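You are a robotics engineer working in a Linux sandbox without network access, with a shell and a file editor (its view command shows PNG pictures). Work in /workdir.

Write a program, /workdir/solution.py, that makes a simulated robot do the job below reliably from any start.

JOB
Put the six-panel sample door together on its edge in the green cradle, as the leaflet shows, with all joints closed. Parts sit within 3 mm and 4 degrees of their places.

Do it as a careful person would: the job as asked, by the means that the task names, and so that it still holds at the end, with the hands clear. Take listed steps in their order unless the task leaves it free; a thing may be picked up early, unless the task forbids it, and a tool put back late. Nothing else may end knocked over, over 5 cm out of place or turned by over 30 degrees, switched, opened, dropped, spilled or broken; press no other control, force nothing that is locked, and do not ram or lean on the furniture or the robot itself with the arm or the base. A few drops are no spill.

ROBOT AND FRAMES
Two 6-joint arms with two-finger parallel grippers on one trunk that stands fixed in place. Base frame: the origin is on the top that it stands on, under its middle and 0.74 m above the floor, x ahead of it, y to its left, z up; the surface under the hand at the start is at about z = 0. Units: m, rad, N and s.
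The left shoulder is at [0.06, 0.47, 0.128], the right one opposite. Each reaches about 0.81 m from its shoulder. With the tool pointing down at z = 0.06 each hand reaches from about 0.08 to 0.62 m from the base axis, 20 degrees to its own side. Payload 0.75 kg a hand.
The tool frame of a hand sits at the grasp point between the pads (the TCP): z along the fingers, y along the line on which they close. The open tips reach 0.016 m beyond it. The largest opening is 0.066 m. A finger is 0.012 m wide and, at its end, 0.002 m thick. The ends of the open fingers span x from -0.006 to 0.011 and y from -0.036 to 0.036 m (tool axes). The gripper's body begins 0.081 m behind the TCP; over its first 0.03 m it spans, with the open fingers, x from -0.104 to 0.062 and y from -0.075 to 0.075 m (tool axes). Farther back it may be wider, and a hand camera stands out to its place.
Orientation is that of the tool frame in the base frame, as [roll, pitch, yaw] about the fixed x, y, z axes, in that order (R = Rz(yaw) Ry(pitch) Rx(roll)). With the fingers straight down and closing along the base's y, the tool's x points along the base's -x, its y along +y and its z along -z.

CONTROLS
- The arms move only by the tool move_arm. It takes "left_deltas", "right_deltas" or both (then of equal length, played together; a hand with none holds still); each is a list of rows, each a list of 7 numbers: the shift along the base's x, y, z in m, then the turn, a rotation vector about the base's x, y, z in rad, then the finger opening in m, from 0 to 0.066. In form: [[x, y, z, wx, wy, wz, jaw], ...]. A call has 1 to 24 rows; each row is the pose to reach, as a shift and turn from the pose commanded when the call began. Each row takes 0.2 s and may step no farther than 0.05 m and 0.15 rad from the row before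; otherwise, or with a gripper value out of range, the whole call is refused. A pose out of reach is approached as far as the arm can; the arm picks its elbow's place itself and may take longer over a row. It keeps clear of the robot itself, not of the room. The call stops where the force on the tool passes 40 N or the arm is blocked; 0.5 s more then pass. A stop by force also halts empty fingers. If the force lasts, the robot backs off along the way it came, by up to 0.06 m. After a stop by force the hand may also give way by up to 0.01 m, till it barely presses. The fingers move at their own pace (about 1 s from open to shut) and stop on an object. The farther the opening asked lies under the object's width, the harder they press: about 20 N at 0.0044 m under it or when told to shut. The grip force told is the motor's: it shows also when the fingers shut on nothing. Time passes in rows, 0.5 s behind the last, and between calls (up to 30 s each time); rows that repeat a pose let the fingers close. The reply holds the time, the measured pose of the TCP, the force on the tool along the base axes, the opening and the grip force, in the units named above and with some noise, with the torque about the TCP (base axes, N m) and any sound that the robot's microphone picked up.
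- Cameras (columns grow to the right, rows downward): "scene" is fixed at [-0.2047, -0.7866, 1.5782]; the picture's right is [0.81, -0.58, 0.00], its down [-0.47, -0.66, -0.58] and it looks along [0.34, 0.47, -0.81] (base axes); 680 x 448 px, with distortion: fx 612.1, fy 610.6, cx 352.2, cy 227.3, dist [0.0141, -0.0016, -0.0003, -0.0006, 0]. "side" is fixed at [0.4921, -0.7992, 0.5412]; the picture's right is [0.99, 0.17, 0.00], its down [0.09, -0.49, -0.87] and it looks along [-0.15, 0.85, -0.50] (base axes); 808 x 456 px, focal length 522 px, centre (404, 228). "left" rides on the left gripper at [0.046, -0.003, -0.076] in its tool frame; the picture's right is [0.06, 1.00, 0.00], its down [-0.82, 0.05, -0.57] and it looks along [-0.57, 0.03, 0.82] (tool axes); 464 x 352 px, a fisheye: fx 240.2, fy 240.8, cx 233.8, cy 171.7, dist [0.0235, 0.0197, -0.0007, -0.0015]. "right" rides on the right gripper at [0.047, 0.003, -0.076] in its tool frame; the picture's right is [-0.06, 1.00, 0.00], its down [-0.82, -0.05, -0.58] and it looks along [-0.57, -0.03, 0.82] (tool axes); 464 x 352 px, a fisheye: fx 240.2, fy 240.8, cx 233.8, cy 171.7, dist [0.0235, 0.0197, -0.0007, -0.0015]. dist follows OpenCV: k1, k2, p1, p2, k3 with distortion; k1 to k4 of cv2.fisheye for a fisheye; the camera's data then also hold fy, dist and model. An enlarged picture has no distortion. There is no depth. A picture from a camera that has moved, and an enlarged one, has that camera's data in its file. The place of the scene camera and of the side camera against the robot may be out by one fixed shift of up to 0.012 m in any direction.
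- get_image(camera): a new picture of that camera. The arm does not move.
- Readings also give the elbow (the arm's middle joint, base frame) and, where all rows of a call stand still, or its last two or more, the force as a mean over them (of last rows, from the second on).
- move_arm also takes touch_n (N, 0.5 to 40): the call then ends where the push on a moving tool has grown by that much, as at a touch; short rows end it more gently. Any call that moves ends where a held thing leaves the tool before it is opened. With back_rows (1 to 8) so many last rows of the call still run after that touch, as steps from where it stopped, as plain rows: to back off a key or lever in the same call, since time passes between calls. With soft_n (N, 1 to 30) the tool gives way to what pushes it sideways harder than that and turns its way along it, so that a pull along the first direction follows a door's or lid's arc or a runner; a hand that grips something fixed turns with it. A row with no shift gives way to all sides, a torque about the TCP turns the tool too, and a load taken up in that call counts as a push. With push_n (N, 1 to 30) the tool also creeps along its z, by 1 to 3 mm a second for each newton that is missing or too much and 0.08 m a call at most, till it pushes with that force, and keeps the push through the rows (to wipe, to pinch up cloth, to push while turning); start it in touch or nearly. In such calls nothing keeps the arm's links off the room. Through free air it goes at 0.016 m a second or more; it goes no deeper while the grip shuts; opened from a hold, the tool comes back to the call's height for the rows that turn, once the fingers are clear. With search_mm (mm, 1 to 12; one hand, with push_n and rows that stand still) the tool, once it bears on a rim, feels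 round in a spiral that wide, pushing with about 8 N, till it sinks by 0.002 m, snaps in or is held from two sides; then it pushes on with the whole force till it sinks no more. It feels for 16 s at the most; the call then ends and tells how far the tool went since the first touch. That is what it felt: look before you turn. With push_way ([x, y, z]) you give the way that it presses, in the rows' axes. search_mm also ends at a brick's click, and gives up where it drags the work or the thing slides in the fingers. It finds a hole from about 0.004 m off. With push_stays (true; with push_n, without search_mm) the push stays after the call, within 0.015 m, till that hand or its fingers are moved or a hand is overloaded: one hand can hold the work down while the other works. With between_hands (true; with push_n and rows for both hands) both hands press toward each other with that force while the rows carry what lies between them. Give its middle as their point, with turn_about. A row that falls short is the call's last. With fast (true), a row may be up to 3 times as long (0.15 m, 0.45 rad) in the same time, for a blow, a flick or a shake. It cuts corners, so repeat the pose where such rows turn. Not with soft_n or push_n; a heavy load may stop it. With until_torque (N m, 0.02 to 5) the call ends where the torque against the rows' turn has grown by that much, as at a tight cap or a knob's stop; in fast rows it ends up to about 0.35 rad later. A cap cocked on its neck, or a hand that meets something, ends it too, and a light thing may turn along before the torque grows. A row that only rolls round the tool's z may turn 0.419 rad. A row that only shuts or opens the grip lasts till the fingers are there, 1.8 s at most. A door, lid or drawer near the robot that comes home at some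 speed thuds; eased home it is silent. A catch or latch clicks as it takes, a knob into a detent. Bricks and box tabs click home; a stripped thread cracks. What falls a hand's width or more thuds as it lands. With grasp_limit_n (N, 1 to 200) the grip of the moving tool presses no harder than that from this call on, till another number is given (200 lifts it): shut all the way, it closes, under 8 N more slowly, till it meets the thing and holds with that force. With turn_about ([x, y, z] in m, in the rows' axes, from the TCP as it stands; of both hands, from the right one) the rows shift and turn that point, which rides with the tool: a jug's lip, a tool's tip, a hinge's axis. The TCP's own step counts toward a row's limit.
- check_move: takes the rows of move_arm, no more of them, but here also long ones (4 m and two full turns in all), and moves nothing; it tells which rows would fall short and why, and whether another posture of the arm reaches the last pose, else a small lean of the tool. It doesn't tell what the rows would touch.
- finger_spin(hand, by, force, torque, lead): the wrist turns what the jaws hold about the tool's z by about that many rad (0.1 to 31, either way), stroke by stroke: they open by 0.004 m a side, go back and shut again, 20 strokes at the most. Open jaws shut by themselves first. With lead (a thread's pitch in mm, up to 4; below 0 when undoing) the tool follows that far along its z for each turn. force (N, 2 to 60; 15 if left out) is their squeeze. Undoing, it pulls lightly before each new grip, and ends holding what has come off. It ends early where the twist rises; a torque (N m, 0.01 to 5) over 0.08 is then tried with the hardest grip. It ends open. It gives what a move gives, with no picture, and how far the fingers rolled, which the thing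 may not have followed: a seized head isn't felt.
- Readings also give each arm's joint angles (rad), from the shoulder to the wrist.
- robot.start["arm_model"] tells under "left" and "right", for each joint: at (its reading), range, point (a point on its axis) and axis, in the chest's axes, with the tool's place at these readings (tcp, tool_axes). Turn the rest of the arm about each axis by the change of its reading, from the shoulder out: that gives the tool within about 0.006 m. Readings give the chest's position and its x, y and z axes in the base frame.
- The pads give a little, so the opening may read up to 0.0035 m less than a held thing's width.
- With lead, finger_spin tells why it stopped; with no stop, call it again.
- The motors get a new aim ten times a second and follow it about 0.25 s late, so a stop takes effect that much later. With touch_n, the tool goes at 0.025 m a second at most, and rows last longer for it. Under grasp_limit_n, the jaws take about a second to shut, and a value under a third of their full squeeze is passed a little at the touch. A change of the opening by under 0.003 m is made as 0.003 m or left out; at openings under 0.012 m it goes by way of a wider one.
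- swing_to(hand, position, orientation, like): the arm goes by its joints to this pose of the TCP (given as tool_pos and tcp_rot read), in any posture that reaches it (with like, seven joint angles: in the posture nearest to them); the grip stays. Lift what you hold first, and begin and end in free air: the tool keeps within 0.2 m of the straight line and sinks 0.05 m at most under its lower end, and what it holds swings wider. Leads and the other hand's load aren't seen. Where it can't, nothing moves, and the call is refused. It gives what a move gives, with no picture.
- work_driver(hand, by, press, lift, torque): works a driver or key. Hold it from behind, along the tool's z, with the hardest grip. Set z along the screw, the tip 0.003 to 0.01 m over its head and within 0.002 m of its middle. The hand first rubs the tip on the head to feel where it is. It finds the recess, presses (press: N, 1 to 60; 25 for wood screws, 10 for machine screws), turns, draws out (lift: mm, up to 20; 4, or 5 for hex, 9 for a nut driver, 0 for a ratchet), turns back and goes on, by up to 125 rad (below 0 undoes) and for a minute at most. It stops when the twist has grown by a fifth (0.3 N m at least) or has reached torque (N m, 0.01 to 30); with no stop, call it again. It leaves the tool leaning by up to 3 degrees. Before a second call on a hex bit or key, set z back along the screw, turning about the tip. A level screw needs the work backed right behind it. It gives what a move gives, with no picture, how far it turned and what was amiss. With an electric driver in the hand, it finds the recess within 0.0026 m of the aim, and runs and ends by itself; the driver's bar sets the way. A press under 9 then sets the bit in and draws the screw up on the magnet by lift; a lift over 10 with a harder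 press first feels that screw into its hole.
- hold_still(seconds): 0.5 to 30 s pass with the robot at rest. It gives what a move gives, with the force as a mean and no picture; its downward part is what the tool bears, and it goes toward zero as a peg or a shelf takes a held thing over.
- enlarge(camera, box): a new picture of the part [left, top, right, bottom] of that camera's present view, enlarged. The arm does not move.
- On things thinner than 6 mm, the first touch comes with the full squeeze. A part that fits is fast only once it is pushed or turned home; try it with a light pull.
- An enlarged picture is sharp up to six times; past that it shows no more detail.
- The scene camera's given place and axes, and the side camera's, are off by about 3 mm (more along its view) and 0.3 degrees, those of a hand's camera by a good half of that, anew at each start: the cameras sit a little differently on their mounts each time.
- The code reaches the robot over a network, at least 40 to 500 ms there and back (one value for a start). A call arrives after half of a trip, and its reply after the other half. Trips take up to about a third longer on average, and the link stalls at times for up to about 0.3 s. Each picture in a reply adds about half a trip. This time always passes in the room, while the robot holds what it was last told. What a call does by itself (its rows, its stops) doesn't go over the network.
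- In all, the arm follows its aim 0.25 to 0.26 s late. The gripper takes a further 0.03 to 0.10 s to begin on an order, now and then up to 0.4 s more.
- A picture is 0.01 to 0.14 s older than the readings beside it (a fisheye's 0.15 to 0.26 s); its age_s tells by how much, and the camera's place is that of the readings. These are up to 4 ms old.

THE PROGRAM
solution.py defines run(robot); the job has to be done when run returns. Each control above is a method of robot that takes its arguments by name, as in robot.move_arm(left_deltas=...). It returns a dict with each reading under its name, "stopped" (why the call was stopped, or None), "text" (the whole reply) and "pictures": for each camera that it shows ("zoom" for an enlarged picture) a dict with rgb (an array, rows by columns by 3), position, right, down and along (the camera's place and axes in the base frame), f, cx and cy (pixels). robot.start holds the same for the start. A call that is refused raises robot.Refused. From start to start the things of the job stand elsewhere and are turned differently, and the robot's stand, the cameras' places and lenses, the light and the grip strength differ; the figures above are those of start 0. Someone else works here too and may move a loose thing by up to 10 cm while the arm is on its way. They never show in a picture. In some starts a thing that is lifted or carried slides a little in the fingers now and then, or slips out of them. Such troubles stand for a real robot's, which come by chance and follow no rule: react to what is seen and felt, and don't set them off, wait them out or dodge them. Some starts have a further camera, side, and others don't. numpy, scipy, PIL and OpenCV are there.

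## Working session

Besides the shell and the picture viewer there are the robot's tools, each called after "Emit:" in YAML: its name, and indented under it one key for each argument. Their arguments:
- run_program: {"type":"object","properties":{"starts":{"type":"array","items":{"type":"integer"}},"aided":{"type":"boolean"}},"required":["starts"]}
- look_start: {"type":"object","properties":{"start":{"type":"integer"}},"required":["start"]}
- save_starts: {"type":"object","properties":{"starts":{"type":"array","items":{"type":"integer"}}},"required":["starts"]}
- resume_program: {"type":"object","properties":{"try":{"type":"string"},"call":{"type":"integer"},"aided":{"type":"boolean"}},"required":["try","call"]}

Start 0 reads:
clock: 0.0
left_tool_pos: [0.3232, 0.1413, 0.2191]
left_tcp_rot: [3.126, -0.014, 3.138]
left_contact_force: [-0.4, 0.4, 0.6]
left_torque: [-0.02, 0.0, -0.01]
left_gripper_width: 0.0659
left_finger_force: 0.0
left_joint angles: [0.895, 0.227, 0.0, 1.304, 0.002, 1.632, 0.89]
left_elbow: [0.138, 0.372, 0.407]
right_tool_pos: [0.3434, -0.0755, 0.2469]
right_tcp_rot: [-3.122, -0.016, -3.131]
right_contact_force: [0.0, -0.9, -0.1]
right_torque: [-0.03, 0.01, -0.02]
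right_gripper_width: 0.0659
right_finger_force: 0.1
right_joint angles: [0.948, 0.538, 0.0, 0.724, 0.002, 1.904, 0.937]
right_elbow: [0.1801, -0.3042, 0.355]
chest position: [0.0001, -0.0, 0.128]
chest axes: [[1.0, 0.0004, 0.0], [-0.0004, 1.0, 0.0], [0.0, 0.0, 1.0]]
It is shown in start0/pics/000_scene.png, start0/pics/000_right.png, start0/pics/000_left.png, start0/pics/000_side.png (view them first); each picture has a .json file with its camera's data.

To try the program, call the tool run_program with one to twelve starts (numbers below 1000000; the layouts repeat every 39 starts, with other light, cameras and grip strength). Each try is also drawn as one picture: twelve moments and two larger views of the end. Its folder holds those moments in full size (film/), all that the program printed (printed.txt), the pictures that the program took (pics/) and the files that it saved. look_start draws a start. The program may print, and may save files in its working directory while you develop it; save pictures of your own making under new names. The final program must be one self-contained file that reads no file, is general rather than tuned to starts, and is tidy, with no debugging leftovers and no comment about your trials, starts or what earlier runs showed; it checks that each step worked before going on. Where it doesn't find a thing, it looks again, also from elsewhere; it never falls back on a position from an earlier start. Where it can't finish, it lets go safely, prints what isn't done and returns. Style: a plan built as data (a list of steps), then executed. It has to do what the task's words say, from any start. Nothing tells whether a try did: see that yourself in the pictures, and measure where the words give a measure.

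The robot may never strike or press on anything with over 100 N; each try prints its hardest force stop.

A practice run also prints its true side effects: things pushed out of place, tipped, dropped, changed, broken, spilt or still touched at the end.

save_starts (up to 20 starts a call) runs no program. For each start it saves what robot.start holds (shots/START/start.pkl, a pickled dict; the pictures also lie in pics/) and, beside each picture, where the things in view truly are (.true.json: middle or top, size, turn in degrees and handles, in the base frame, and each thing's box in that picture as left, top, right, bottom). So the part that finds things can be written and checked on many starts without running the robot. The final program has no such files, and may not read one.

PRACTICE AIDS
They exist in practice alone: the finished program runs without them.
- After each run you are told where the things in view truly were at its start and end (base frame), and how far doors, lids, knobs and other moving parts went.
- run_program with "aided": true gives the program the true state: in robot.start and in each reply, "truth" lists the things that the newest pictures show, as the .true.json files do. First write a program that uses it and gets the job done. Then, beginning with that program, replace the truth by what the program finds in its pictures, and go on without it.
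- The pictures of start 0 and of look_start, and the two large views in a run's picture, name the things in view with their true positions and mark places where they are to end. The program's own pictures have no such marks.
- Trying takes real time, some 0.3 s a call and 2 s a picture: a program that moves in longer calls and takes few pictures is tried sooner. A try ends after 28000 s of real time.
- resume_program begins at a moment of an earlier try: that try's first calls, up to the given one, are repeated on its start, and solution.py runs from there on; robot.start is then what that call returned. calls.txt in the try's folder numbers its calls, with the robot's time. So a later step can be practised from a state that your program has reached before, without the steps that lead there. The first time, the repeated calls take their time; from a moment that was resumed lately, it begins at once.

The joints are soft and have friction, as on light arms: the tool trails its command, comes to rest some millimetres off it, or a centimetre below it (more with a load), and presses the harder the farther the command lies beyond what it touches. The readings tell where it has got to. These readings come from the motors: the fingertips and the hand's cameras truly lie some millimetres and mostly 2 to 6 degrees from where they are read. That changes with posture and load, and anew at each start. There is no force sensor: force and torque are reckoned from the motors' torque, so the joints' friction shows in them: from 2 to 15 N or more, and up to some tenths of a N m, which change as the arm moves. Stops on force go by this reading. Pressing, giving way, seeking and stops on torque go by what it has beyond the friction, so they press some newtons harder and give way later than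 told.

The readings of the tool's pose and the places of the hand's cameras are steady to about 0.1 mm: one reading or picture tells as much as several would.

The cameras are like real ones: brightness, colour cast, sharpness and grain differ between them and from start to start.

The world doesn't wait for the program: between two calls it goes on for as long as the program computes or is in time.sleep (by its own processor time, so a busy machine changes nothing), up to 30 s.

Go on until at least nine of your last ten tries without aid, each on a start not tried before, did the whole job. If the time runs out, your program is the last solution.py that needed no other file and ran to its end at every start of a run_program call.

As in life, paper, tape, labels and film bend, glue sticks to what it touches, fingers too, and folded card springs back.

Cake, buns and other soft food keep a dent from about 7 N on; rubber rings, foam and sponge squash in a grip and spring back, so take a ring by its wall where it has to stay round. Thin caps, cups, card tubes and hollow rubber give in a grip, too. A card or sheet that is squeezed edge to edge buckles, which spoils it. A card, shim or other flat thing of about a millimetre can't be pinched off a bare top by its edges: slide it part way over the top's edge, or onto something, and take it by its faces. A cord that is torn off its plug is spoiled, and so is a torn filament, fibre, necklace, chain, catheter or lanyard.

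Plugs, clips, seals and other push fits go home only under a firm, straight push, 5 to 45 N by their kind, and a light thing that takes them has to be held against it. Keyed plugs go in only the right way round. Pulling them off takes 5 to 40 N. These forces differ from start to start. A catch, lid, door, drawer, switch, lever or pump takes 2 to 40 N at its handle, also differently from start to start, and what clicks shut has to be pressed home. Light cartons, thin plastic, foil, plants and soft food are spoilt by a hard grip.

```bash
cd /workdir; ls -laR . | head -50; cat start0/pics/*.json; nproc; free -g; python3 -V; pip list 2>/dev/null
```

```text
.:
total 16
drwxr-xr-x  4 agent agent 4096 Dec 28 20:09 .
drwxr-xr-x 22 root  root  4096 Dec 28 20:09 ..
drwxr-xr-x  2 agent agent 4096 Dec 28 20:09 pics
drwxr-xr-x  3 agent agent 4096 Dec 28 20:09 start0

./pics:
total 8
drwxr-xr-x 2 agent agent 4096 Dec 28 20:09 .
drwxr-xr-x 4 agent agent 4096 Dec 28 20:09 ..

./start0:
total 12
drwxr-xr-x 3 agent agent 4096 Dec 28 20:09 .
drwxr-xr-x 4 agent agent 4096 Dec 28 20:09 ..
drwxr-xr-x 2 agent agent 4096 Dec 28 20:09 pics

./start0/pics:
total 1424
drwxr-xr-x 2 agent agent   4096 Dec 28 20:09 .
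drwxr-xr-x 3 agent agent   4096 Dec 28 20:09 ..
-rw-r--r-- 1 agent agent    274 Jan  1  1970 000_left.json
-rw-r--r-- 1 agent agent 212768 Jan  1  1970 000_left.png
-rw-r--r-- 1 agent agent    277 Jan  1  1970 000_right.json
-rw-r--r-- 1 agent agent 241038 Jan  1  1970 000_right.png
-rw-r--r-- 1 agent agent    278 Jan  1  1970 000_scene.json
-rw-r--r-- 1 agent agent 443703 Jan  1  1970 000_scene.png
-rw-r--r-- 1 agent agent    198 Jan  1  1970 000_side.json
-rw-r--r-- 1 agent agent 531104 Jan  1  1970 000_side.png
{"position": [0.2778, 0.1372, 0.2964], "right": [-0.0557, 0.9983, 0.0159], "down": [0.8248, 0.037, 0.5642], "along": [0.5626, 0.0445, -0.8255], "f": 240.2, "cx": 233.8, "cy": 171.7, "fy": 240.8, "dist": [0.0235, 0.0197, -0.0007, -0.0015], "model": "fisheye", "age_s": 0.192}{"position": [0.2985, -0.0717, 0.324], "right": [0.0492, 0.9986, -0.0201], "down": [0.8254, -0.0294, 0.5637], "along": [0.5623, -0.0443, -0.8258], "f": 240.2, "cx": 233.8, "cy": 171.7, "fy": 240.8, "dist": [0.0235, 0.0197, -0.0007, -0.0015], "model": "fisheye", "age_s": 0.214}{"position": [-0.2047, -0.7866, 1.5782], "right": [0.8126, -0.5828, 0.0], "down": [-0.4739, -0.6608, -0.582], "along": [0.3392, 0.4729, -0.8132], "f": 612.1, "cx": 352.2, "cy": 227.3, "fy": 610.6, "dist": [0.0141, -0.0016, -0.0003, -0.0006, 0], "model": "radial", "age_s": 0.07}{"position": [0.4921, -0.7992, 0.5412], "right": [0.9854, 0.1704, 0.0], "down": [0.0853, -0.4931, -0.8658], "along": [-0.1475, 0.8531, -0.5004], "f": 522.2, "cx": 404.0, "cy": 228.0, "age_s": 0.081}2
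               total        used        free      shared  buff/cache   available
Mem:               3           0           3           0           0           3
Swap:              0           0           0
Python 3.13.15
```

View /workdir/start0/pics/000_scene.png

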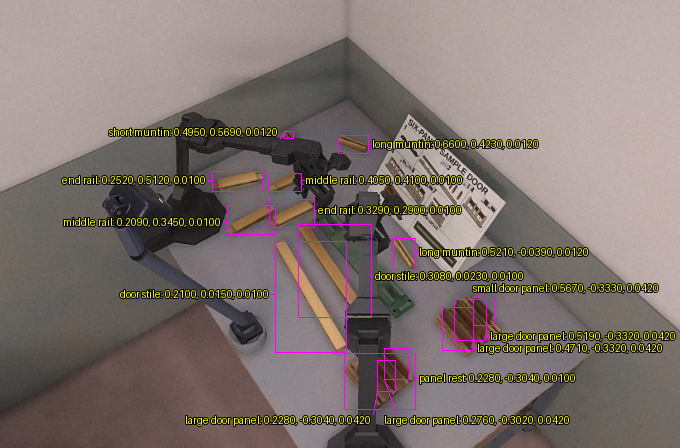

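View /workdir/start0/pics/000_side.png

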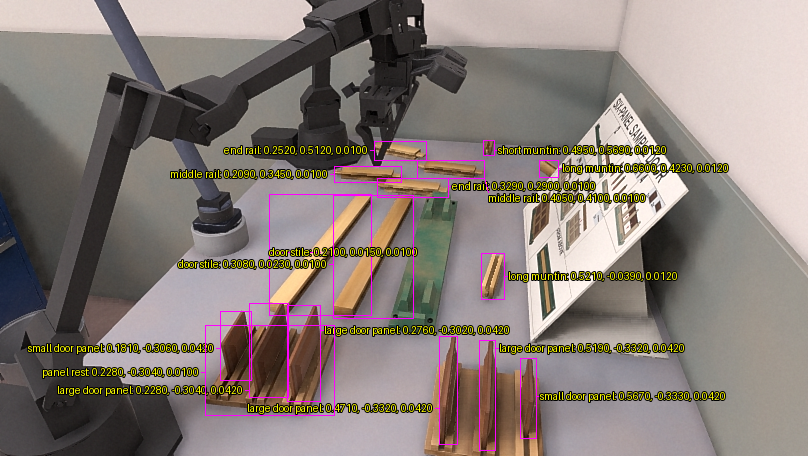

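View /workdir/start0/pics/000_left.png

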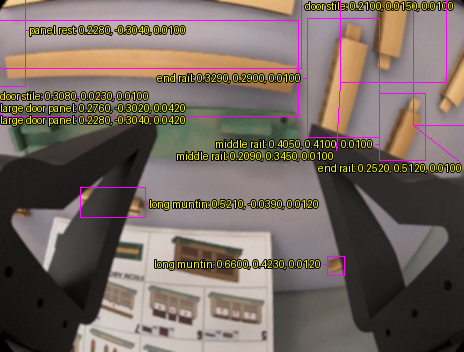

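View /workdir/start0/pics/000_right.png

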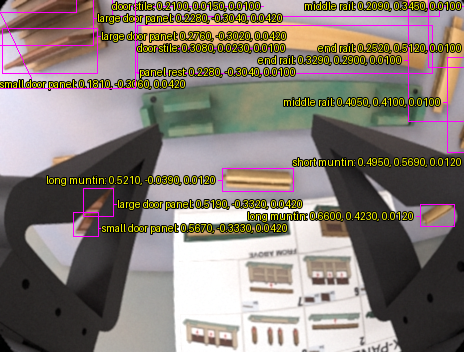

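Emit:
save_starts:
  starts: [0,1,2,3,4,5,6,7,8,9,10,11,12,13,14,15,16,17,18,19]

```text
shots/0: start.pkl, pics/000_scene.true.json, pics/000_right.true.json, pics/000_left.true.json, pics/000_side.true.json
shots/1: start.pkl, pics/000_scene.true.json, pics/000_right.true.json, pics/000_left.true.json, pics/000_side.true.json
shots/2: start.pkl, pics/000_scene.true.json, pics/000_right.true.json, pics/000_left.true.json, pics/000_side.true.json
shots/3: start.pkl, pics/000_scene.true.json, pics/000_right.true.json, pics/000_left.true.json, pics/000_side.true.json
shots/4: start.pkl, pics/000_scene.true.json, pics/000_right.true.json, pics/000_left.true.json, pics/000_side.true.json
shots/5: start.pkl, pics/000_scene.true.json, pics/000_right.true.json, pics/000_left.true.json, pics/000_side.true.json
shots/6: start.pkl, pics/000_scene.true.json, pics/000_right.true.json, pics/000_left.true.json, pics/000_side.true.json
shots/7: start.pkl, pics/000_scene.true.json, pics/000_right.true.json, pics/000_left.true.json, pics/000_side.true.json
shots/8: start.pkl, pics/000_scene.true.json, pics/000_right.true.json, pics/000_left.true.json, pics/000_side.true.json
shots/9: start.pkl, pics/000_scene.true.json, pics/000_right.true.json, pics/000_left.true.json, pics/000_side.true.json
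shots/10: start.pkl, pics/000_scene.true.json, pics/000_right.true.json, pics/000_left.true.json, pics/000_side.true.json
shots/11: start.pkl, pics/000_scene.true.json, pics/000_right.true.json, pics/000_left.true.json, pics/000_side.true.json
shots/12: start.pkl, pics/000_scene.true.json, pics/000_right.true.json, pics/000_left.true.json, pics/000_side.true.json
shots/13: start.pkl, pics/000_scene.true.json, pics/000_right.true.json, pics/000_left.true.json, pics/000_side.true.json
shots/14: start.pkl, pics/000_scene.true.json, pics/000_right.true.json, pics/000_left.true.json, pics/000_side.true.json
shots/15: start.pkl, pics/000_scene.true.json, pics/000_right.true.json, pics/000_left.true.json, pics/000_side.true.json
shots/16: start.pkl, pics/000_scene.true.json, pics/000_right.true.json, pics/000_left.true.json, pics/000_side.true.json
shots/17: start.pkl, pics/000_scene.true.json, pics/000_right.true.json, pics/000_left.true.json, pics/000_side.true.json
shots/18: start.pkl, pics/000_scene.true.json, pics/000_right.true.json, pics/000_left.true.json, pics/000_side.true.json
shots/19: start.pkl, pics/000_scene.true.json, pics/000_right.true.json, pics/000_left.true.json, pics/000_side.true.json
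```

Emit:
look_start:
  start: 1

```text
clock: 0.0
left_tool_pos: [0.3505, 0.2282, 0.2193]
left_tcp_rot: [3.128, -0.016, 3.14]
left_contact_force: [0.6, -0.3, 0.0]
left_torque: [-0.02, -0.02, -0.04]
left_gripper_width: 0.066
left_finger_force: 0.0
left_joint angles: [0.695, 0.077, 0.0, 1.506, 0.0, 1.581, 0.691]
left_elbow: [0.123, 0.417, 0.4229]
right_tool_pos: [0.3442, -0.0727, 0.2175]
right_tcp_rot: [-3.124, -0.014, -3.133]
right_contact_force: [-0.9, 0.2, -0.4]
right_torque: [-0.01, 0.03, 0.01]
right_gripper_width: 0.066
right_finger_force: 0.0
right_joint angles: [0.949, 0.51, 0.0, 0.874, 0.002, 1.782, 0.941]
right_elbow: [0.175, -0.3091, 0.361]
chest position: [0.0, -0.0001, 0.128]
chest axes: [[1.0, 0.0004, 0.0], [-0.0004, 1.0, 0.0], [0.0, 0.0, 1.0]]
pictures: runs/002_start1/pics/000_scene.png, runs/002_start1/pics/000_right.png, runs/002_start1/pics/000_left.png, runs/002_start1/pics/000_side.png
```

```bash
cd /workdir; ls -R shots/0 runs; cat shots/0/pics/000_side.true.json | python3 -c "
import json,sys
d=json.load(sys.stdin)
print(type(d))
if isinstance(d,dict):
  for k,v in d.items():
    if isinstance(v,list):
      print(k)
      for x in v: print('  ',x)
    else: print(k,v)
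else:
  for x in d: print(x)
"; python3 -c "
import pickle
d=pickle.load(open('shots/0/start.pkl','rb'))
for k,v in d.items():
  if k!='pictures': print(k,':',v)
for k,v in d['pictures'].items(): print(k,{a:(b if a!='rgb' else b.shape) for a,b in v.items()})
"; python3 -c "
import numpy,scipy,cv2,PIL;print(numpy.__version__,scipy.__version__,cv2.__version__,PIL.__version__)"; python3 -c "import matplotlib"; python3 -c "import numba"; which gcc g++ cc
```

```text
runs:
002_start1

runs/002_start1:
pics

runs/002_start1/pics:
000_left.json
000_left.png
000_right.json
000_right.png
000_scene.json
000_scene.png
000_side.json
000_side.png

shots/0:
pics
start.pkl

shots/0/pics:
000_left.json
000_left.png
000_left.true.json
000_right.json
000_right.png
000_right.true.json
000_scene.json
000_scene.png
000_scene.true.json
000_side.json
000_side.png
000_side.true.json
<class 'dict'>
time_s 0.0
things
   {'name': 'door stile', 'centre': [0.21, 0.015, 0.01], 'size': [0.4, 0.02, 0.032], 'yaw': -96.0, 'tilt': 90, 'foot_top_z': [0.0, 0.02], 'box': [269, 194, 371, 315]}
   {'name': 'door stile', 'centre': [0.308, 0.023, 0.01], 'size': [0.4, 0.02, 0.032], 'yaw': -95.0, 'tilt': 90, 'foot_top_z': [0.0, 0.02], 'box': [333, 195, 413, 318]}
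   {'name': 'end rail', 'centre': [0.329, 0.29, 0.01], 'size': [0.036, 0.02, 0.166], 'yaw': -93.0, 'tilt': 90, 'foot_top_z': [0.0, 0.02], 'box': [377, 178, 448, 197]}
   {'name': 'middle rail', 'centre': [0.405, 0.41, 0.01], 'size': [0.032, 0.02, 0.166], 'yaw': -96.0, 'tilt': 90, 'foot_top_z': [0.0, 0.02], 'box': [417, 160, 484, 178]}
   {'name': 'middle rail', 'centre': [0.209, 0.345, 0.01], 'size': [0.032, 0.02, 0.166], 'yaw': -89.0, 'tilt': 90, 'foot_top_z': [0.0, 0.02], 'box': [334, 166, 401, 182]}
   {'name': 'end rail', 'centre': [0.252, 0.512, 0.01], 'size': [0.036, 0.02, 0.166], 'yaw': -109.0, 'tilt': 90, 'foot_top_z': [0.0, 0.02], 'box': [374, 141, 426, 160]}
   {'name': 'long muntin', 'centre': [0.66, 0.423, 0.012], 'size': [0.116, 0.02, 0.024], 'yaw': 118.0, 'tilt': 0, 'foot_top_z': [0.0, 0.024], 'box': [539, 160, 558, 177]}
   {'name': 'short muntin', 'centre': [0.495, 0.569, 0.012], 'size': [0.068, 0.02, 0.024], 'yaw': 85.0, 'tilt': 0, 'foot_top_z': [0.0, 0.024], 'box': [483, 140, 494, 155]}
   {'name': 'long muntin', 'centre': [0.521, -0.039, 0.012], 'size': [0.116, 0.02, 0.024], 'yaw': -99.0, 'tilt': 0, 'foot_top_z': [0.0, 0.024], 'box': [481, 253, 504, 299]}
   {'name': 'large door panel', 'centre': [0.276, -0.302, 0.042], 'size': [0.117, 0.014, 0.064], 'yaw': -88.0, 'tilt': 0, 'foot_top_z': [0.01, 0.075], 'box': [287, 305, 320, 401]}
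   {'name': 'small door panel', 'centre': [0.181, -0.306, 0.042], 'size': [0.069, 0.014, 0.064], 'yaw': -88.0, 'tilt': 0, 'foot_top_z': [0.01, 0.075], 'box': [220, 311, 251, 380]}
   {'name': 'large door panel', 'centre': [0.228, -0.304, 0.042], 'size': [0.117, 0.014, 0.064], 'yaw': -88.0, 'tilt': 0, 'foot_top_z': [0.01, 0.075], 'box': [249, 303, 288, 397]}
   {'name': 'large door panel', 'centre': [0.519, -0.332, 0.042], 'size': [0.117, 0.014, 0.064], 'yaw': -90.0, 'tilt': 0, 'foot_top_z': [0.01, 0.075], 'box': [479, 340, 495, 450]}
   {'name': 'small door panel', 'centre': [0.567, -0.333, 0.042], 'size': [0.069, 0.014, 0.064], 'yaw': -90.0, 'tilt': 0, 'foot_top_z': [0.01, 0.075], 'box': [520, 358, 536, 438]}
   {'name': 'large door panel', 'centre': [0.471, -0.332, 0.042], 'size': [0.117, 0.014, 0.064], 'yaw': -90.0, 'tilt': 0, 'foot_top_z': [0.01, 0.075], 'box': [439, 336, 457, 444]}
   {'name': 'panel rest', 'centre': [0.228, -0.304, 0.01], 'size': [0.136, 0.136, 0.019], 'yaw': -88.0, 'tilt': 0, 'foot_top_z': [0.0, 0.019], 'box': [205, 325, 334, 415]}
stopped : None
text : clock: 0.0
left_tool_pos: [0.3232, 0.1413, 0.2191]
left_tcp_rot: [3.126, -0.014, 3.138]
left_contact_force: [-0.4, 0.4, 0.6]
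left_torque: [-0.02, 0.0, -0.01]
left_gripper_width: 0.0659
left_finger_force: 0.0
left_joint angles: [0.895, 0.227, 0.0, 1.304, 0.002, 1.632, 0.89]
left_elbow: [0.138, 0.372, 0.407]
right_tool_pos: [0.3434, -0.0755, 0.2469]
right_tcp_rot: [-3.122, -0.016, -3.131]
right_contact_force: [0.0, -0.9, -0.1]
right_torque: [-0.03, 0.01, -0.02]
right_gripper_width: 0.0659
right_finger_force: 0.1
right_joint angles: [0.948, 0.538, 0.0, 0.724, 0.002, 1.904, 0.937]
right_elbow: [0.1801, -0.3042, 0.355]
chest position: [0.0001, -0.0, 0.128]
chest axes: [[1.0, 0.0004, 0.0], [-0.0004, 1.0, 0.0], [0.0, 0.0, 1.0]]
clock : 0.0
left_tool_pos : [0.3232, 0.1413, 0.2191]
left_tcp_rot : [3.126, -0.014, 3.138]
left_contact_force : [-0.4, 0.4, 0.6]
left_torque : [-0.02, 0.0, -0.01]
left_gripper_width : 0.0659
left_finger_force : 0.0
left_joint angles : [0.895, 0.227, 0.0, 1.304, 0.002, 1.632, 0.89]
left_elbow : [0.138, 0.372, 0.407]
right_tool_pos : [0.3434, -0.0755, 0.2469]
right_tcp_rot : [-3.122, -0.016, -3.131]
right_contact_force : [0.0, -0.9, -0.1]
right_torque : [-0.03, 0.01, -0.02]
right_gripper_width : 0.0659
right_finger_force : 0.1
right_joint angles : [0.948, 0.538, 0.0, 0.724, 0.002, 1.904, 0.937]
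right_elbow : [0.1801, -0.3042, 0.355]
chest position : [0.0001, -0.0, 0.128]
chest axes : [[1.0, 0.0004, 0.0], [-0.0004, 1.0, 0.0], [0.0, 0.0, 1.0]]
arm_model : {'left': {'at': [0.89518, 0.22724, 0.0, 1.30394, 0.00227, 1.63153, 0.88959], 'range': [[-3.05433, 3.05433], [-1.81514, 1.22173], [0.0, 0.0], [0.03491, 3.10669], [-3.05433, 3.05433], [-1.8326, 2.19911], [-3.05433, 3.05433]], 'point': [[0.06, 0.47, -0.048], [0.06, 0.47, 0.0], [0.06, 0.47, 0.0], [0.1385, 0.372, 0.2789], [0.2635, 0.2161, 0.2868], [0.326, 0.1381, 0.2908], [0.3245, 0.1397, 0.1861]], 'axis': [[0.0, 0.0, -1.0], [0.7803, 0.6254, 0.0], [0.0, 0.0, 0.0], [0.7803, 0.6254, 0.0], [-0.6249, 0.7797, -0.0397], [0.7803, 0.6253, -0.0023], [0.0149, -0.015, 0.9998]], 'slides': [False, False, False, False, False, False, False], 'tcp': [0.3231, 0.1411, 0.0911], 'tool_axes': [[-0.9999, 0.0047, 0.0141], [0.0049, 0.9999, 0.0149], [-0.0141, 0.015, -0.9998]]}, 'right': {'at': [0.94702, 0.53704, 0.0, 0.72501, 0.00105, 1.90485, 0.93689], 'range': [[-3.05433, 3.05433], [-1.81514, 1.22173], [0.0, 0.0], [0.03491, 3.10669], [-3.05433, 3.05433], [-1.8326, 2.19911], [-3.05433, 3.05433]], 'point': [[0.06, -0.47, -0.048], [0.06, -0.47, 0.0], [0.06, -0.47, 0.0], [0.1795, -0.3039, 0.2273], [0.2908, -0.1493, 0.2881], [0.3465, -0.0719, 0.3185], [0.3448, -0.074, 0.2138]], 'axis': [[0.0, 0.0, 1.0], [-0.8117, 0.5841, 0.0], [0.0, 0.0, 0.0], [-0.8117, 0.5841, 0.0], [0.5565, 0.7733, 0.304], [-0.8119, 0.5838, 0.0011], [-0.0155, -0.0198, -0.9997]], 'slides': [False, False, False, False, False, False, False], 'tcp': [0.3434, -0.0759, 0.1189], 'tool_axes': [[-0.9998, -0.0096, 0.0149], [-0.0099, 0.9998, -0.0196], [-0.0147, -0.0198, -0.9997]]}}
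scene {'position': array([-0.2047, -0.7866,  1.5782]), 'right': array([ 0.8126, -0.5828,  0.    ]), 'down': array([-0.4739, -0.6608, -0.582 ]), 'along': array([ 0.3392,  0.4729, -0.8132]), 'f': 612.1, 'cx': 352.2, 'cy': 227.3, 'fy': 610.6, 'dist': array([ 0.0141, -0.0016, -0.0003, -0.0006,  0.    ]), 'model': 'radial', 'age_s': 0.07, 'rgb': (448, 680, 3)}
right {'position': array([ 0.2985, -0.0717,  0.324 ]), 'right': array([ 0.0492,  0.9986, -0.0201]), 'down': array([ 0.8254, -0.0294,  0.5637]), 'along': array([ 0.5623, -0.0443, -0.8258]), 'f': 240.2, 'cx': 233.8, 'cy': 171.7, 'fy': 240.8, 'dist': array([ 0.0235,  0.0197, -0.0007, -0.0015]), 'model': 'fisheye', 'age_s': 0.214, 'rgb': (352, 464, 3)}
left {'position': array([0.2778, 0.1372, 0.2964]), 'right': array([-0.0557,  0.9983,  0.0159]), 'down': array([0.8248, 0.037 , 0.5642]), 'along': array([ 0.5626,  0.0445, -0.8255]), 'f': 240.2, 'cx': 233.8, 'cy': 171.7, 'fy': 240.8, 'dist': array([ 0.0235,  0.0197, -0.0007, -0.0015]), 'model': 'fisheye', 'age_s': 0.192, 'rgb': (352, 464, 3)}
side {'position': array([ 0.4921, -0.7992,  0.5412]), 'right': array([0.9854, 0.1704, 0.    ]), 'down': array([ 0.0853, -0.4931, -0.8658]), 'along': array([-0.1475,  0.8531, -0.5004]), 'f': 522.2, 'cx': 404.0, 'cy': 228.0, 'age_s': 0.081, 'rgb': (456, 808, 3)}
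2.3.5 1.16.1 4.12.0 12.3.0Traceback (most recent call last):
  File "<string>", line 1, in <module>
    import matplotlib
ModuleNotFoundError: No module named 'matplotlib'
Traceback (most recent call last):
  File "<string>", line 1, in <module>
    import numba
ModuleNotFoundError: No module named 'numba'
which: no gcc in (/usr/local/sbin:/usr/local/bin:/usr/sbin:/usr/bin:/sbin:/bin)
which: no g++ in (/usr/local/sbin:/usr/local/bin:/usr/sbin:/usr/bin:/sbin:/bin)
which: no cc in (/usr/local/sbin:/usr/local/bin:/usr/sbin:/usr/bin:/sbin:/bin)
```

View /workdir/runs/002_start1/pics/000_side.png

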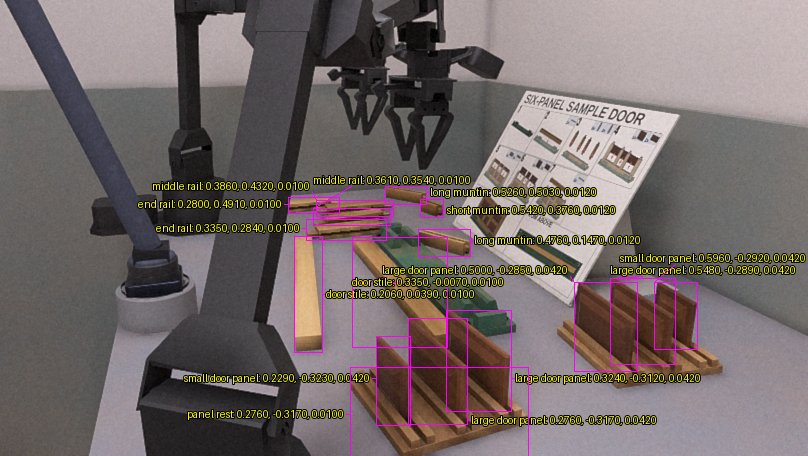

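View /workdir/runs/002_start1/pics/000_scene.png

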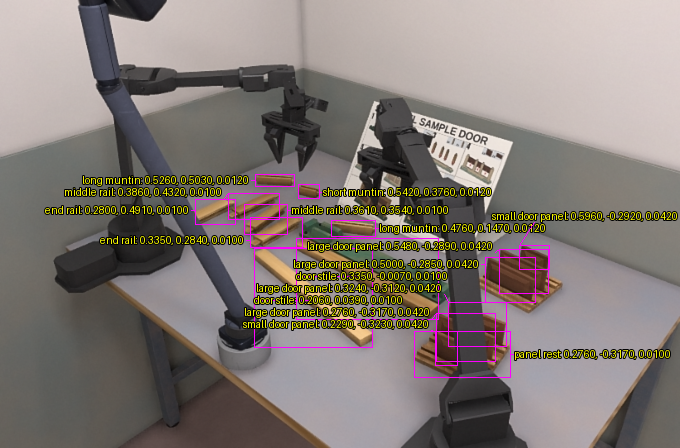

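Emit:
save_starts:
  starts: [20,21,22,23,24,25,26,27,28,29,30,31,32,33,34,35,36,37,38]

```text
shots/20: start.pkl, pics/000_scene.true.json, pics/000_right.true.json, pics/000_left.true.json, pics/000_side.true.json
shots/21: start.pkl, pics/000_scene.true.json, pics/000_right.true.json, pics/000_left.true.json, pics/000_side.true.json
shots/22: start.pkl, pics/000_scene.true.json, pics/000_right.true.json, pics/000_left.true.json, pics/000_side.true.json
shots/23: start.pkl, pics/000_scene.true.json, pics/000_right.true.json, pics/000_left.true.json, pics/000_side.true.json
shots/24: start.pkl, pics/000_scene.true.json, pics/000_right.true.json, pics/000_left.true.json, pics/000_side.true.json
shots/25: start.pkl, pics/000_scene.true.json, pics/000_right.true.json, pics/000_left.true.json, pics/000_side.true.json
shots/26: start.pkl, pics/000_scene.true.json, pics/000_right.true.json, pics/000_left.true.json, pics/000_side.true.json
shots/27: start.pkl, pics/000_scene.true.json, pics/000_right.true.json, pics/000_left.true.json, pics/000_side.true.json
shots/28: start.pkl, pics/000_scene.true.json, pics/000_right.true.json, pics/000_left.true.json, pics/000_side.true.json
shots/29: start.pkl, pics/000_scene.true.json, pics/000_right.true.json, pics/000_left.true.json, pics/000_side.true.json
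shots/30: start.pkl, pics/000_scene.true.json, pics/000_right.true.json, pics/000_left.true.json, pics/000_side.true.json
shots/31: start.pkl, pics/000_scene.true.json, pics/000_right.true.json, pics/000_left.true.json, pics/000_side.true.json
shots/32: start.pkl, pics/000_scene.true.json, pics/000_right.true.json, pics/000_left.true.json, pics/000_side.true.json
shots/33: start.pkl, pics/000_scene.true.json, pics/000_right.true.json, pics/000_left.true.json, pics/000_side.true.json
shots/34: start.pkl, pics/000_scene.true.json, pics/000_right.true.json, pics/000_left.true.json, pics/000_side.true.json
shots/35: start.pkl, pics/000_scene.true.json, pics/000_right.true.json, pics/000_left.true.json, pics/000_side.true.json
shots/36: start.pkl, pics/000_scene.true.json, pics/000_right.true.json, pics/000_left.true.json, pics/000_side.true.json
shots/37: start.pkl, pics/000_scene.true.json, pics/000_right.true.json, pics/000_left.true.json, pics/000_side.true.json
shots/38: start.pkl, pics/000_scene.true.json, pics/000_right.true.json, pics/000_left.true.json, pics/000_side.true.json
```

```bash
cd /workdir; cat > solution.py <<'EOF'
import numpy as np
def run(robot):
    r=robot.enlarge(camera='side',box=[450,80,700,310])
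    print(r['text']); print({k:(v if k!='rgb' else v.shape) for k,v in r['pictures']['zoom'].items()})
    robot.enlarge(camera='side',box=[510,95,610,170])
    robot.enlarge(camera='side',box=[570,110,680,190])
    robot.enlarge(camera='side',box=[480,145,590,220])
    robot.enlarge(camera='side',box=[540,165,650,240])
    robot.enlarge(camera='side',box=[460,200,620,305])
    robot.enlarge(camera='side',box=[275,175,485,265])
    robot.enlarge(camera='side',box=[340,210,530,360])
    robot.enlarge(camera='side',box=[340,300,540,456])
    r=robot.enlarge(camera='right',box=[132,88,332,240])
    print(r['text']); print({k:(v if k!='rgb' else v.shape) for k,v in r['pictures']['zoom'].items()})
    r=robot.enlarge(camera='right',box=[132,200,400,352])
    r=robot.get_image(camera='right')
    print(r.keys()); print(r['text'])
EOF
```

```text
(no output)
```

Emit:
run_program:
  starts: [1]
  aided: true

```text
start 1: the program ran to its end; ended at 3 s after 12 calls; force stops 0; side effects: none; picture: runs/004_start1/film.png
truly, at the start (base frame, m): door stile middle [0.206, 0.039, 0.01], turned -99.0 degrees; door stile middle [0.335, -0.007, 0.01], turned -90.0 degrees; end rail middle [0.335, 0.284, 0.01], turned -88.0 degrees; middle rail middle [0.386, 0.432, 0.01], turned -91.0 degrees; middle rail middle [0.361, 0.354, 0.01], turned -78.0 degrees; end rail middle [0.28, 0.491, 0.01], turned -88.0 degrees; long muntin middle [0.526, 0.503, 0.012], turned -55.0 degrees; short muntin middle [0.542, 0.376, 0.012], turned -74.0 degrees; long muntin middle [0.476, 0.147, 0.012], turned 119.0 degrees; large door panel middle [0.324, -0.312, 0.042], turned -83.0 degrees; small door panel middle [0.229, -0.323, 0.042], turned -83.0 degrees;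 large door panel middle [0.276, -0.317, 0.042], turned -83.0 degrees; large door panel middle [0.548, -0.289, 0.042], turned -94.0 degrees; small door panel middle [0.596, -0.292, 0.042], turned -94.0 degrees; large door panel middle [0.5, -0.285, 0.042], turned -94.0 degrees; panel rest middle [0.276, -0.317, 0.01], turned -83.0 degrees
truly, at the end (base frame, m): door stile middle [0.206, 0.039, 0.01], turned -99.0 degrees; door stile middle [0.335, -0.007, 0.01], turned -90.0 degrees; end rail middle [0.335, 0.284, 0.01], turned -88.0 degrees; middle rail middle [0.386, 0.432, 0.01], turned -91.0 degrees; middle rail middle [0.361, 0.354, 0.01], turned -78.0 degrees; end rail middle [0.28, 0.491, 0.01], turned -88.0 degrees; long muntin middle [0.526, 0.503, 0.012], turned -55.0 degrees; short muntin middle [0.542, 0.376, 0.012], turned -74.0 degrees; long muntin middle [0.476, 0.147, 0.012], turned 119.0 degrees; large door panel middle [0.324, -0.312, 0.042], turned -83.0 degrees; small door panel middle [0.229, -0.323, 0.042], turned -83.0 degrees; large door panel middle [0.276, -0.317, 0.042], turned -83.0 degrees; large door panel middle [0.548, -0.289, 0.042], turned -94.0 degrees; small door panel middle [0.596, -0.292, 0.042], turned -94.0 degrees; large door panel middle [0.5, -0.285, 0.042], turned -94.0 degrees; panel rest middle [0.276, -0.317, 0.01], turned -83.0 degrees
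1.98 times; it has an f, cx and cy of its own
{'position': array([ 0.0617, -0.8466,  0.3703]), 'right': array([ 0.9467, -0.3222,  0.    ]), 'down': array([-0.0935, -0.2746, -0.957 ]), 'along': array([ 0.3083,  0.906 , -0.2901]), 'f': 1242.0, 'cx': 65.0, 'cy': 293.4, 'age_s': 0.104, 'rgb': (456, 808, 3)}
2.11 times; it has an f, cx and cy of its own
{'position': array([ 0.2987, -0.0687,  0.2946]), 'right': array([ 0.0525,  0.9984, -0.0177]), 'down': array([ 0.825 , -0.0334,  0.5641]), 'along': array([ 0.5627, -0.0442, -0.8255]), 'f': 506.5, 'cx': 236.4, 'cy': 250.7, 'age_s': 0.205, 'rgb': (464, 464, 3)}
dict_keys(['stopped', 'text', 'taken', 'truth', 'pictures'])
taken
```

```bash
cd /workdir; ls runs/004_start1 runs/004_start1/pics; cat runs/004_start1/calls.txt
```

```text
runs/004_start1:
calls.txt
film
film.png
pics
printed.txt
solution.py

runs/004_start1/pics:
000_left.json
000_left.png
000_right.json
000_right.png
000_scene.json
000_scene.png
000_side.json
000_side.png
001_zoom.json
001_zoom.png
002_zoom.json
002_zoom.png
003_zoom.json
003_zoom.png
004_zoom.json
004_zoom.png
005_zoom.json
005_zoom.png
006_zoom.json
006_zoom.png
007_zoom.json
007_zoom.png
008_zoom.json
008_zoom.png
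009_zoom.json
009_zoom.png
010_zoom.json
010_zoom.png
011_zoom.json
011_zoom.png
012_right.json
012_right.png
1 0.1 s enlarge
2 0.4 s enlarge
3 0.6 s enlarge
4 0.9 s enlarge
5 1.2 s enlarge
6 1.4 s enlarge
7 1.7 s enlarge
8 1.9 s enlarge
9 2.2 s enlarge
10 2.5 s enlarge
11 2.7 s enlarge
12 3.0 s get_image
```

View /workdir/runs/004_start1/film.png

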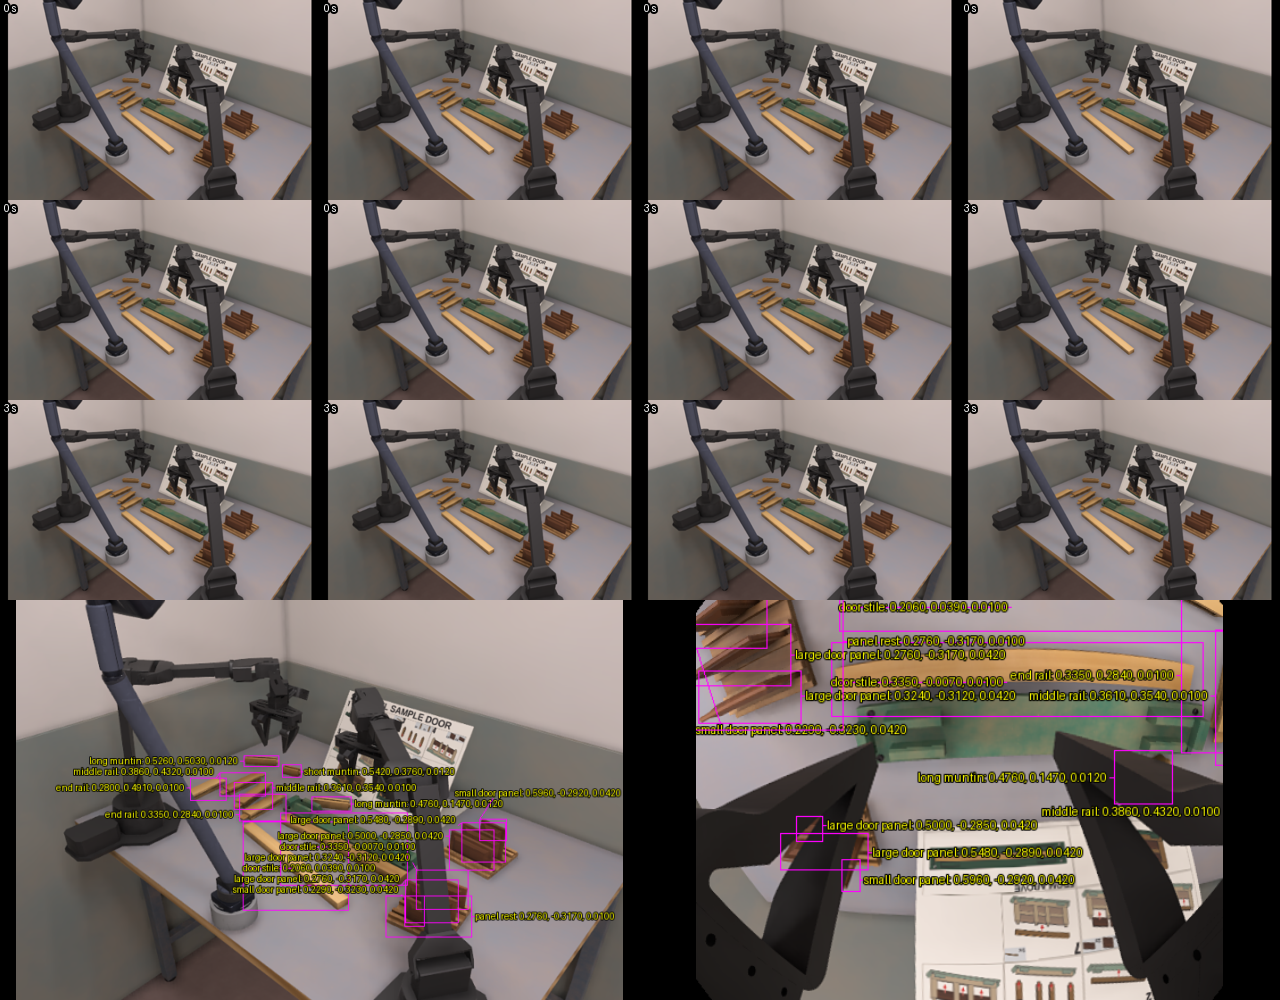

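View /workdir/runs/004_start1/pics/001_zoom.png

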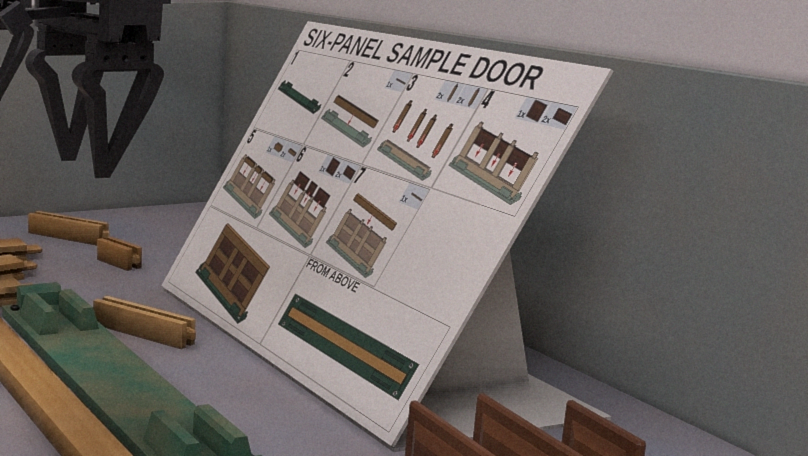

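View /workdir/runs/004_start1/pics/003_zoom.png

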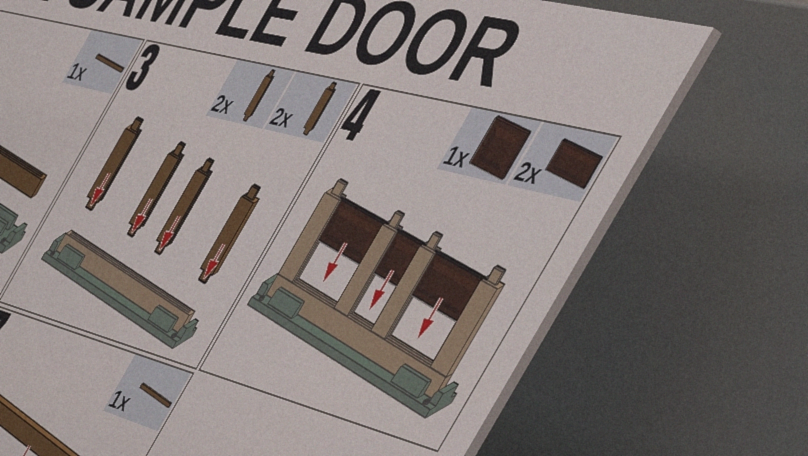

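View /workdir/runs/004_start1/pics/007_zoom.png

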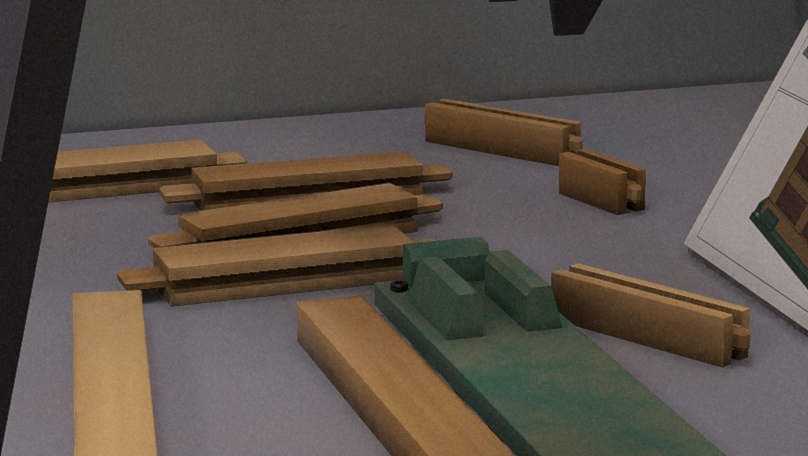

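View /workdir/runs/004_start1/pics/008_zoom.png

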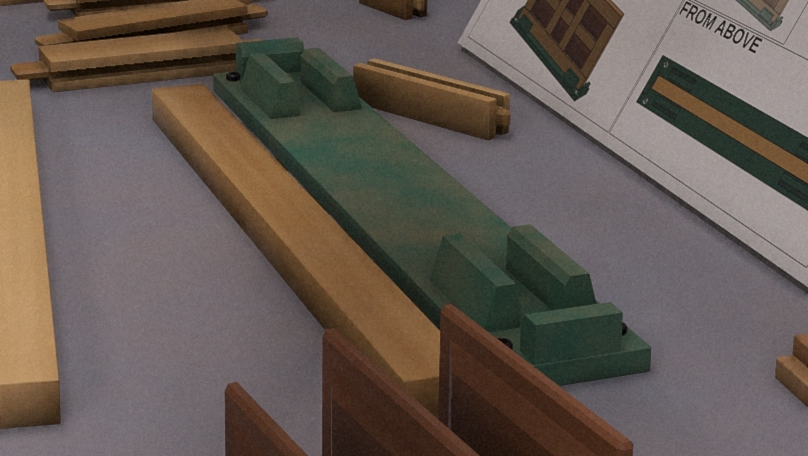

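```bash
cd /workdir; python3 -c "
from PIL import Image
p='runs/004_start1/pics/'
ims=[Image.open(p+f'{i:03d}_zoom.png') for i in (2,4,5,6)]
S=Image.new('RGB',(1616,912))
for i,m in enumerate(ims): S.paste(m,((i%2)*808,(i//2)*456))
S.save('/tmp/leaf.png')
import pickle,numpy as np
for g in range(2):
  S=Image.new('RGB',(5*400,4*264))
  for i in range(20):
    s=g*20+i
    if s>38: break
    d=pickle.load(open(f'shots/{s}/start.pkl','rb'))
    S.paste(Image.fromarray(d['pictures']['scene']['rgb']).resize((400,264)),((i%5)*400,(i//5)*264))
  S.save(f'/tmp/sheet{g}.png')
for s in range(39):
    d=pickle.load(open(f'shots/{s}/start.pkl','rb'))
    p=d['pictures']
    print(s,p['scene']['position'],p['scene']['f'],p['scene']['rgb'].shape, (p['side']['position'],p['side']['f']) if 'side' in p else None, p['left']['f'],p['left']['rgb'].shape,d['chest position'])
"
```

```text
0 [-0.2047 -0.7866  1.5782] 612.1 (448, 680, 3) (array([ 0.4921, -0.7992,  0.5412]), 522.2) 240.2 (352, 464, 3) [0.0001, -0.0, 0.128]
1 [-0.523  -0.7585  0.8212] 612.1 (448, 680, 3) (array([ 0.0617, -0.8466,  0.3703]), 626.4) 240.2 (352, 464, 3) [0.0, -0.0001, 0.128]
2 [ 0.5467 -0.7746  1.1585] 570.4 (448, 680, 3) (array([0.0479, 0.0084, 1.1569]), 568.5) 240.2 (352, 464, 3) [-0.0001, 0.0, 0.1279]
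3 [-0.1802 -0.6073  1.3007] 602.6 (448, 680, 3) (array([ 0.3276, -0.9169,  0.5253]), 592.7) 240.2 (352, 464, 3) [0.0, -0.0001, 0.1279]
4 [-0.2798 -1.1211  1.2767] 612.1 (448, 680, 3) (array([ 0.0304, -0.8405,  0.3566]), 626.4) 240.2 (352, 464, 3) [-0.0, 0.0001, 0.128]
5 [ 0.5233 -0.546   0.8594] 405.0 (448, 680, 3) (array([ 0.1296, -0.8048,  0.4826]), 626.4) 240.2 (352, 464, 3) [-0.0001, 0.0002, 0.1279]
6 [ 0.6161 -0.6293  0.771 ] 446.8 (448, 680, 3) (array([-0.0776,  0.29  ,  1.4232]), 626.4) 240.2 (352, 464, 3) [-0.0002, -0.0, 0.1279]
7 [-0.0279 -0.6622  1.2498] 555.1 (448, 680, 3) (array([ 0.5883, -0.8013,  0.4892]), 558.9) 240.2 (352, 464, 3) [-0.0001, -0.0001, 0.1279]
8 [-0.7803 -1.3671  1.5245] 612.1 (448, 680, 3) (array([ 0.0969, -0.862 ,  0.4981]), 612.3) 240.2 (352, 464, 3) [0.0, 0.0001, 0.1281]
9 [-0.347  -0.965   1.4558] 612.1 (448, 680, 3) (array([-0.3155, -1.1153,  0.5162]), 626.4) 240.2 (352, 464, 3) [-0.0, 0.0001, 0.128]
10 [-0.3466 -0.7863  1.0595] 612.1 (448, 680, 3) (array([-0.186 , -1.1562,  0.6053]), 626.4) 240.2 (352, 464, 3) [-0.0, 0.0001, 0.1281]
11 [-0.1834 -0.8582  1.5358] 612.1 (448, 680, 3) (array([ 0.09  , -0.8269,  0.452 ]), 626.4) 240.2 (352, 464, 3) [-0.0001, -0.0001, 0.1281]
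12 [ 0.4878 -0.4767  0.9555] 393.6 (448, 680, 3) (array([-0.2181, -1.4757,  0.6902]), 626.4) 240.2 (352, 464, 3) [-0.0001, -0.0001, 0.128]
13 [-0.4124 -0.86    0.8336] 612.1 (448, 680, 3) (array([ 0.2168, -0.8614,  0.5385]), 561.2) 240.2 (352, 464, 3) [0.0001, 0.0001, 0.128]
14 [-0.074  -0.8937  1.0113] 612.1 (448, 680, 3) (array([ 0.2475, -0.882 ,  0.3281]), 626.4) 240.2 (352, 464, 3) [-0.0001, -0.0001, 0.1279]
15 [-0.4496 -1.4518  1.597 ] 612.1 (448, 680, 3) (array([ 0.2098, -0.8007,  0.537 ]), 584.9) 240.2 (352, 464, 3) [0.0, 0.0002, 0.128]
16 [-0.3652 -1.0813  1.3365] 612.1 (448, 680, 3) (array([ 0.341 , -1.2716,  0.4218]), 626.4) 240.2 (352, 464, 3) [-0.0, 0.0001, 0.1279]
17 [ 0.6562 -0.4624  0.9463] 408.4 (448, 680, 3) (array([-0.6861, -1.8342,  0.8143]), 626.4) 240.2 (352, 464, 3) [0.0, -0.0001, 0.1281]
18 [-0.1356 -0.2764  0.9667] 454.3 (448, 680, 3) (array([-0.3871, -0.5444,  0.3948]), 626.4) 240.2 (352, 464, 3) [-0.0, -0.0001, 0.1281]
19 [-0.1617 -0.7602  1.1797] 612.1 (448, 680, 3) (array([ 0.5191, -0.8407,  0.4851]), 561.0) 240.2 (352, 464, 3) [-0.0001, -0.0001, 0.1279]
20 [-0.3037 -0.7054  1.1284] 612.1 (448, 680, 3) (array([-0.2878, -1.0831,  0.6455]), 626.4) 240.2 (352, 464, 3) [0.0, 0.0, 0.1278]
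21 [ 0.4807 -0.7149  0.7475] 426.6 (448, 680, 3) (array([-0.2579, -0.6838,  0.5762]), 626.4) 240.2 (352, 464, 3) [-0.0001, 0.0001, 0.128]
22 [ 0.5774 -0.4776  0.9671] 365.8 (448, 680, 3) (array([-0.4987, -1.4347,  0.5151]), 626.4) 240.2 (352, 464, 3) [-0.0001, 0.0001, 0.128]
23 [-0.3372 -0.6483  1.1483] 612.1 (448, 680, 3) (array([-0.7132, -1.8709,  0.8276]), 626.4) 240.2 (352, 464, 3) [0.0, 0.0, 0.128]
24 [-0.2173 -0.7466  1.0832] 612.1 (448, 680, 3) (array([ 0.089 , -0.8246,  0.5088]), 622.6) 240.2 (352, 464, 3) [-0.0003, -0.0, 0.128]
25 [ 0.0504 -0.6349  0.8377] 423.9 (448, 680, 3) (array([-0.1056, -1.1612,  0.5426]), 626.4) 240.2 (352, 464, 3) [-0.0002, -0.0002, 0.128]
26 [ 0.1829 -0.6207  0.8518] 461.6 (448, 680, 3) (array([ 0.3578, -1.2239,  0.3798]), 626.4) 240.2 (352, 464, 3) [-0.0001, -0.0001, 0.128]
27 [-0.323  -0.8856  0.9481] 612.1 (448, 680, 3) (array([ 0.3826, -0.8804,  0.5305]), 528.3) 240.2 (352, 464, 3) [-0.0001, 0.0001, 0.1279]
28 [-0.0194 -0.6311  0.7913] 504.6 (448, 680, 3) (array([ 0.5435, -1.4976,  0.8179]), 626.4) 240.2 (352, 464, 3) [-0.0001, 0.0, 0.1281]
29 [ 0.057  -0.5786  0.8706] 417.4 (448, 680, 3) (array([-0.0944, -1.1465,  0.5587]), 626.4) 240.2 (352, 464, 3) [0.0, -0.0001, 0.1279]
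30 [-0.1329 -0.7486  1.1723] 589.1 (448, 680, 3) (array([ 0.4152, -0.8249,  0.5822]), 512.6) 240.2 (352, 464, 3) [0.0001, -0.0002, 0.1281]
31 [ 0.6328 -0.5186  0.8445] 427.3 (448, 680, 3) (array([ 0.137 , -0.8074,  0.4651]), 626.4) 240.2 (352, 464, 3) [-0.0002, 0.0, 0.1281]
32 [-0.2755 -1.2941  1.0336] 612.1 (448, 680, 3) (array([ 0.3359, -1.1362,  0.7016]), 626.4) 240.2 (352, 464, 3) [-0.0001, 0.0, 0.1281]
33 [-0.6783 -0.8206  1.3327] 612.1 (448, 680, 3) (array([ 0.1224, -0.8805,  0.3878]), 626.4) 240.2 (352, 464, 3) [0.0001, 0.0002, 0.128]
34 [-0.119  -0.6226  1.2429] 612.1 (448, 680, 3) (array([-0.2894, -1.449 ,  0.7921]), 626.4) 240.2 (352, 464, 3) [-0.0, 0.0, 0.128]
35 [-0.0952 -0.594   0.771 ] 507.0 (448, 680, 3) (array([-0.7571, -1.8019,  0.7229]), 626.4) 240.2 (352, 464, 3) [0.0, -0.0001, 0.1278]
36 [ 0.0964 -0.6563  0.8696] 446.7 (448, 680, 3) (array([-0.4061, -1.9834,  0.8699]), 626.4) 240.2 (352, 464, 3) [-0.0001, -0.0001, 0.1279]
37 [-0.3149 -0.7529  0.9808] 612.1 (448, 680, 3) (array([ 0.0449, -0.8155,  0.419 ]), 626.4) 240.2 (352, 464, 3) [0.0, 0.0001, 0.128]
38 [-0.3761 -1.0376  1.3271] 612.1 (448, 680, 3) (array([-0.2863, -0.5966,  0.5859]), 626.4) 240.2 (352, 464, 3) [0.0001, -0.0001, 0.128]
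```

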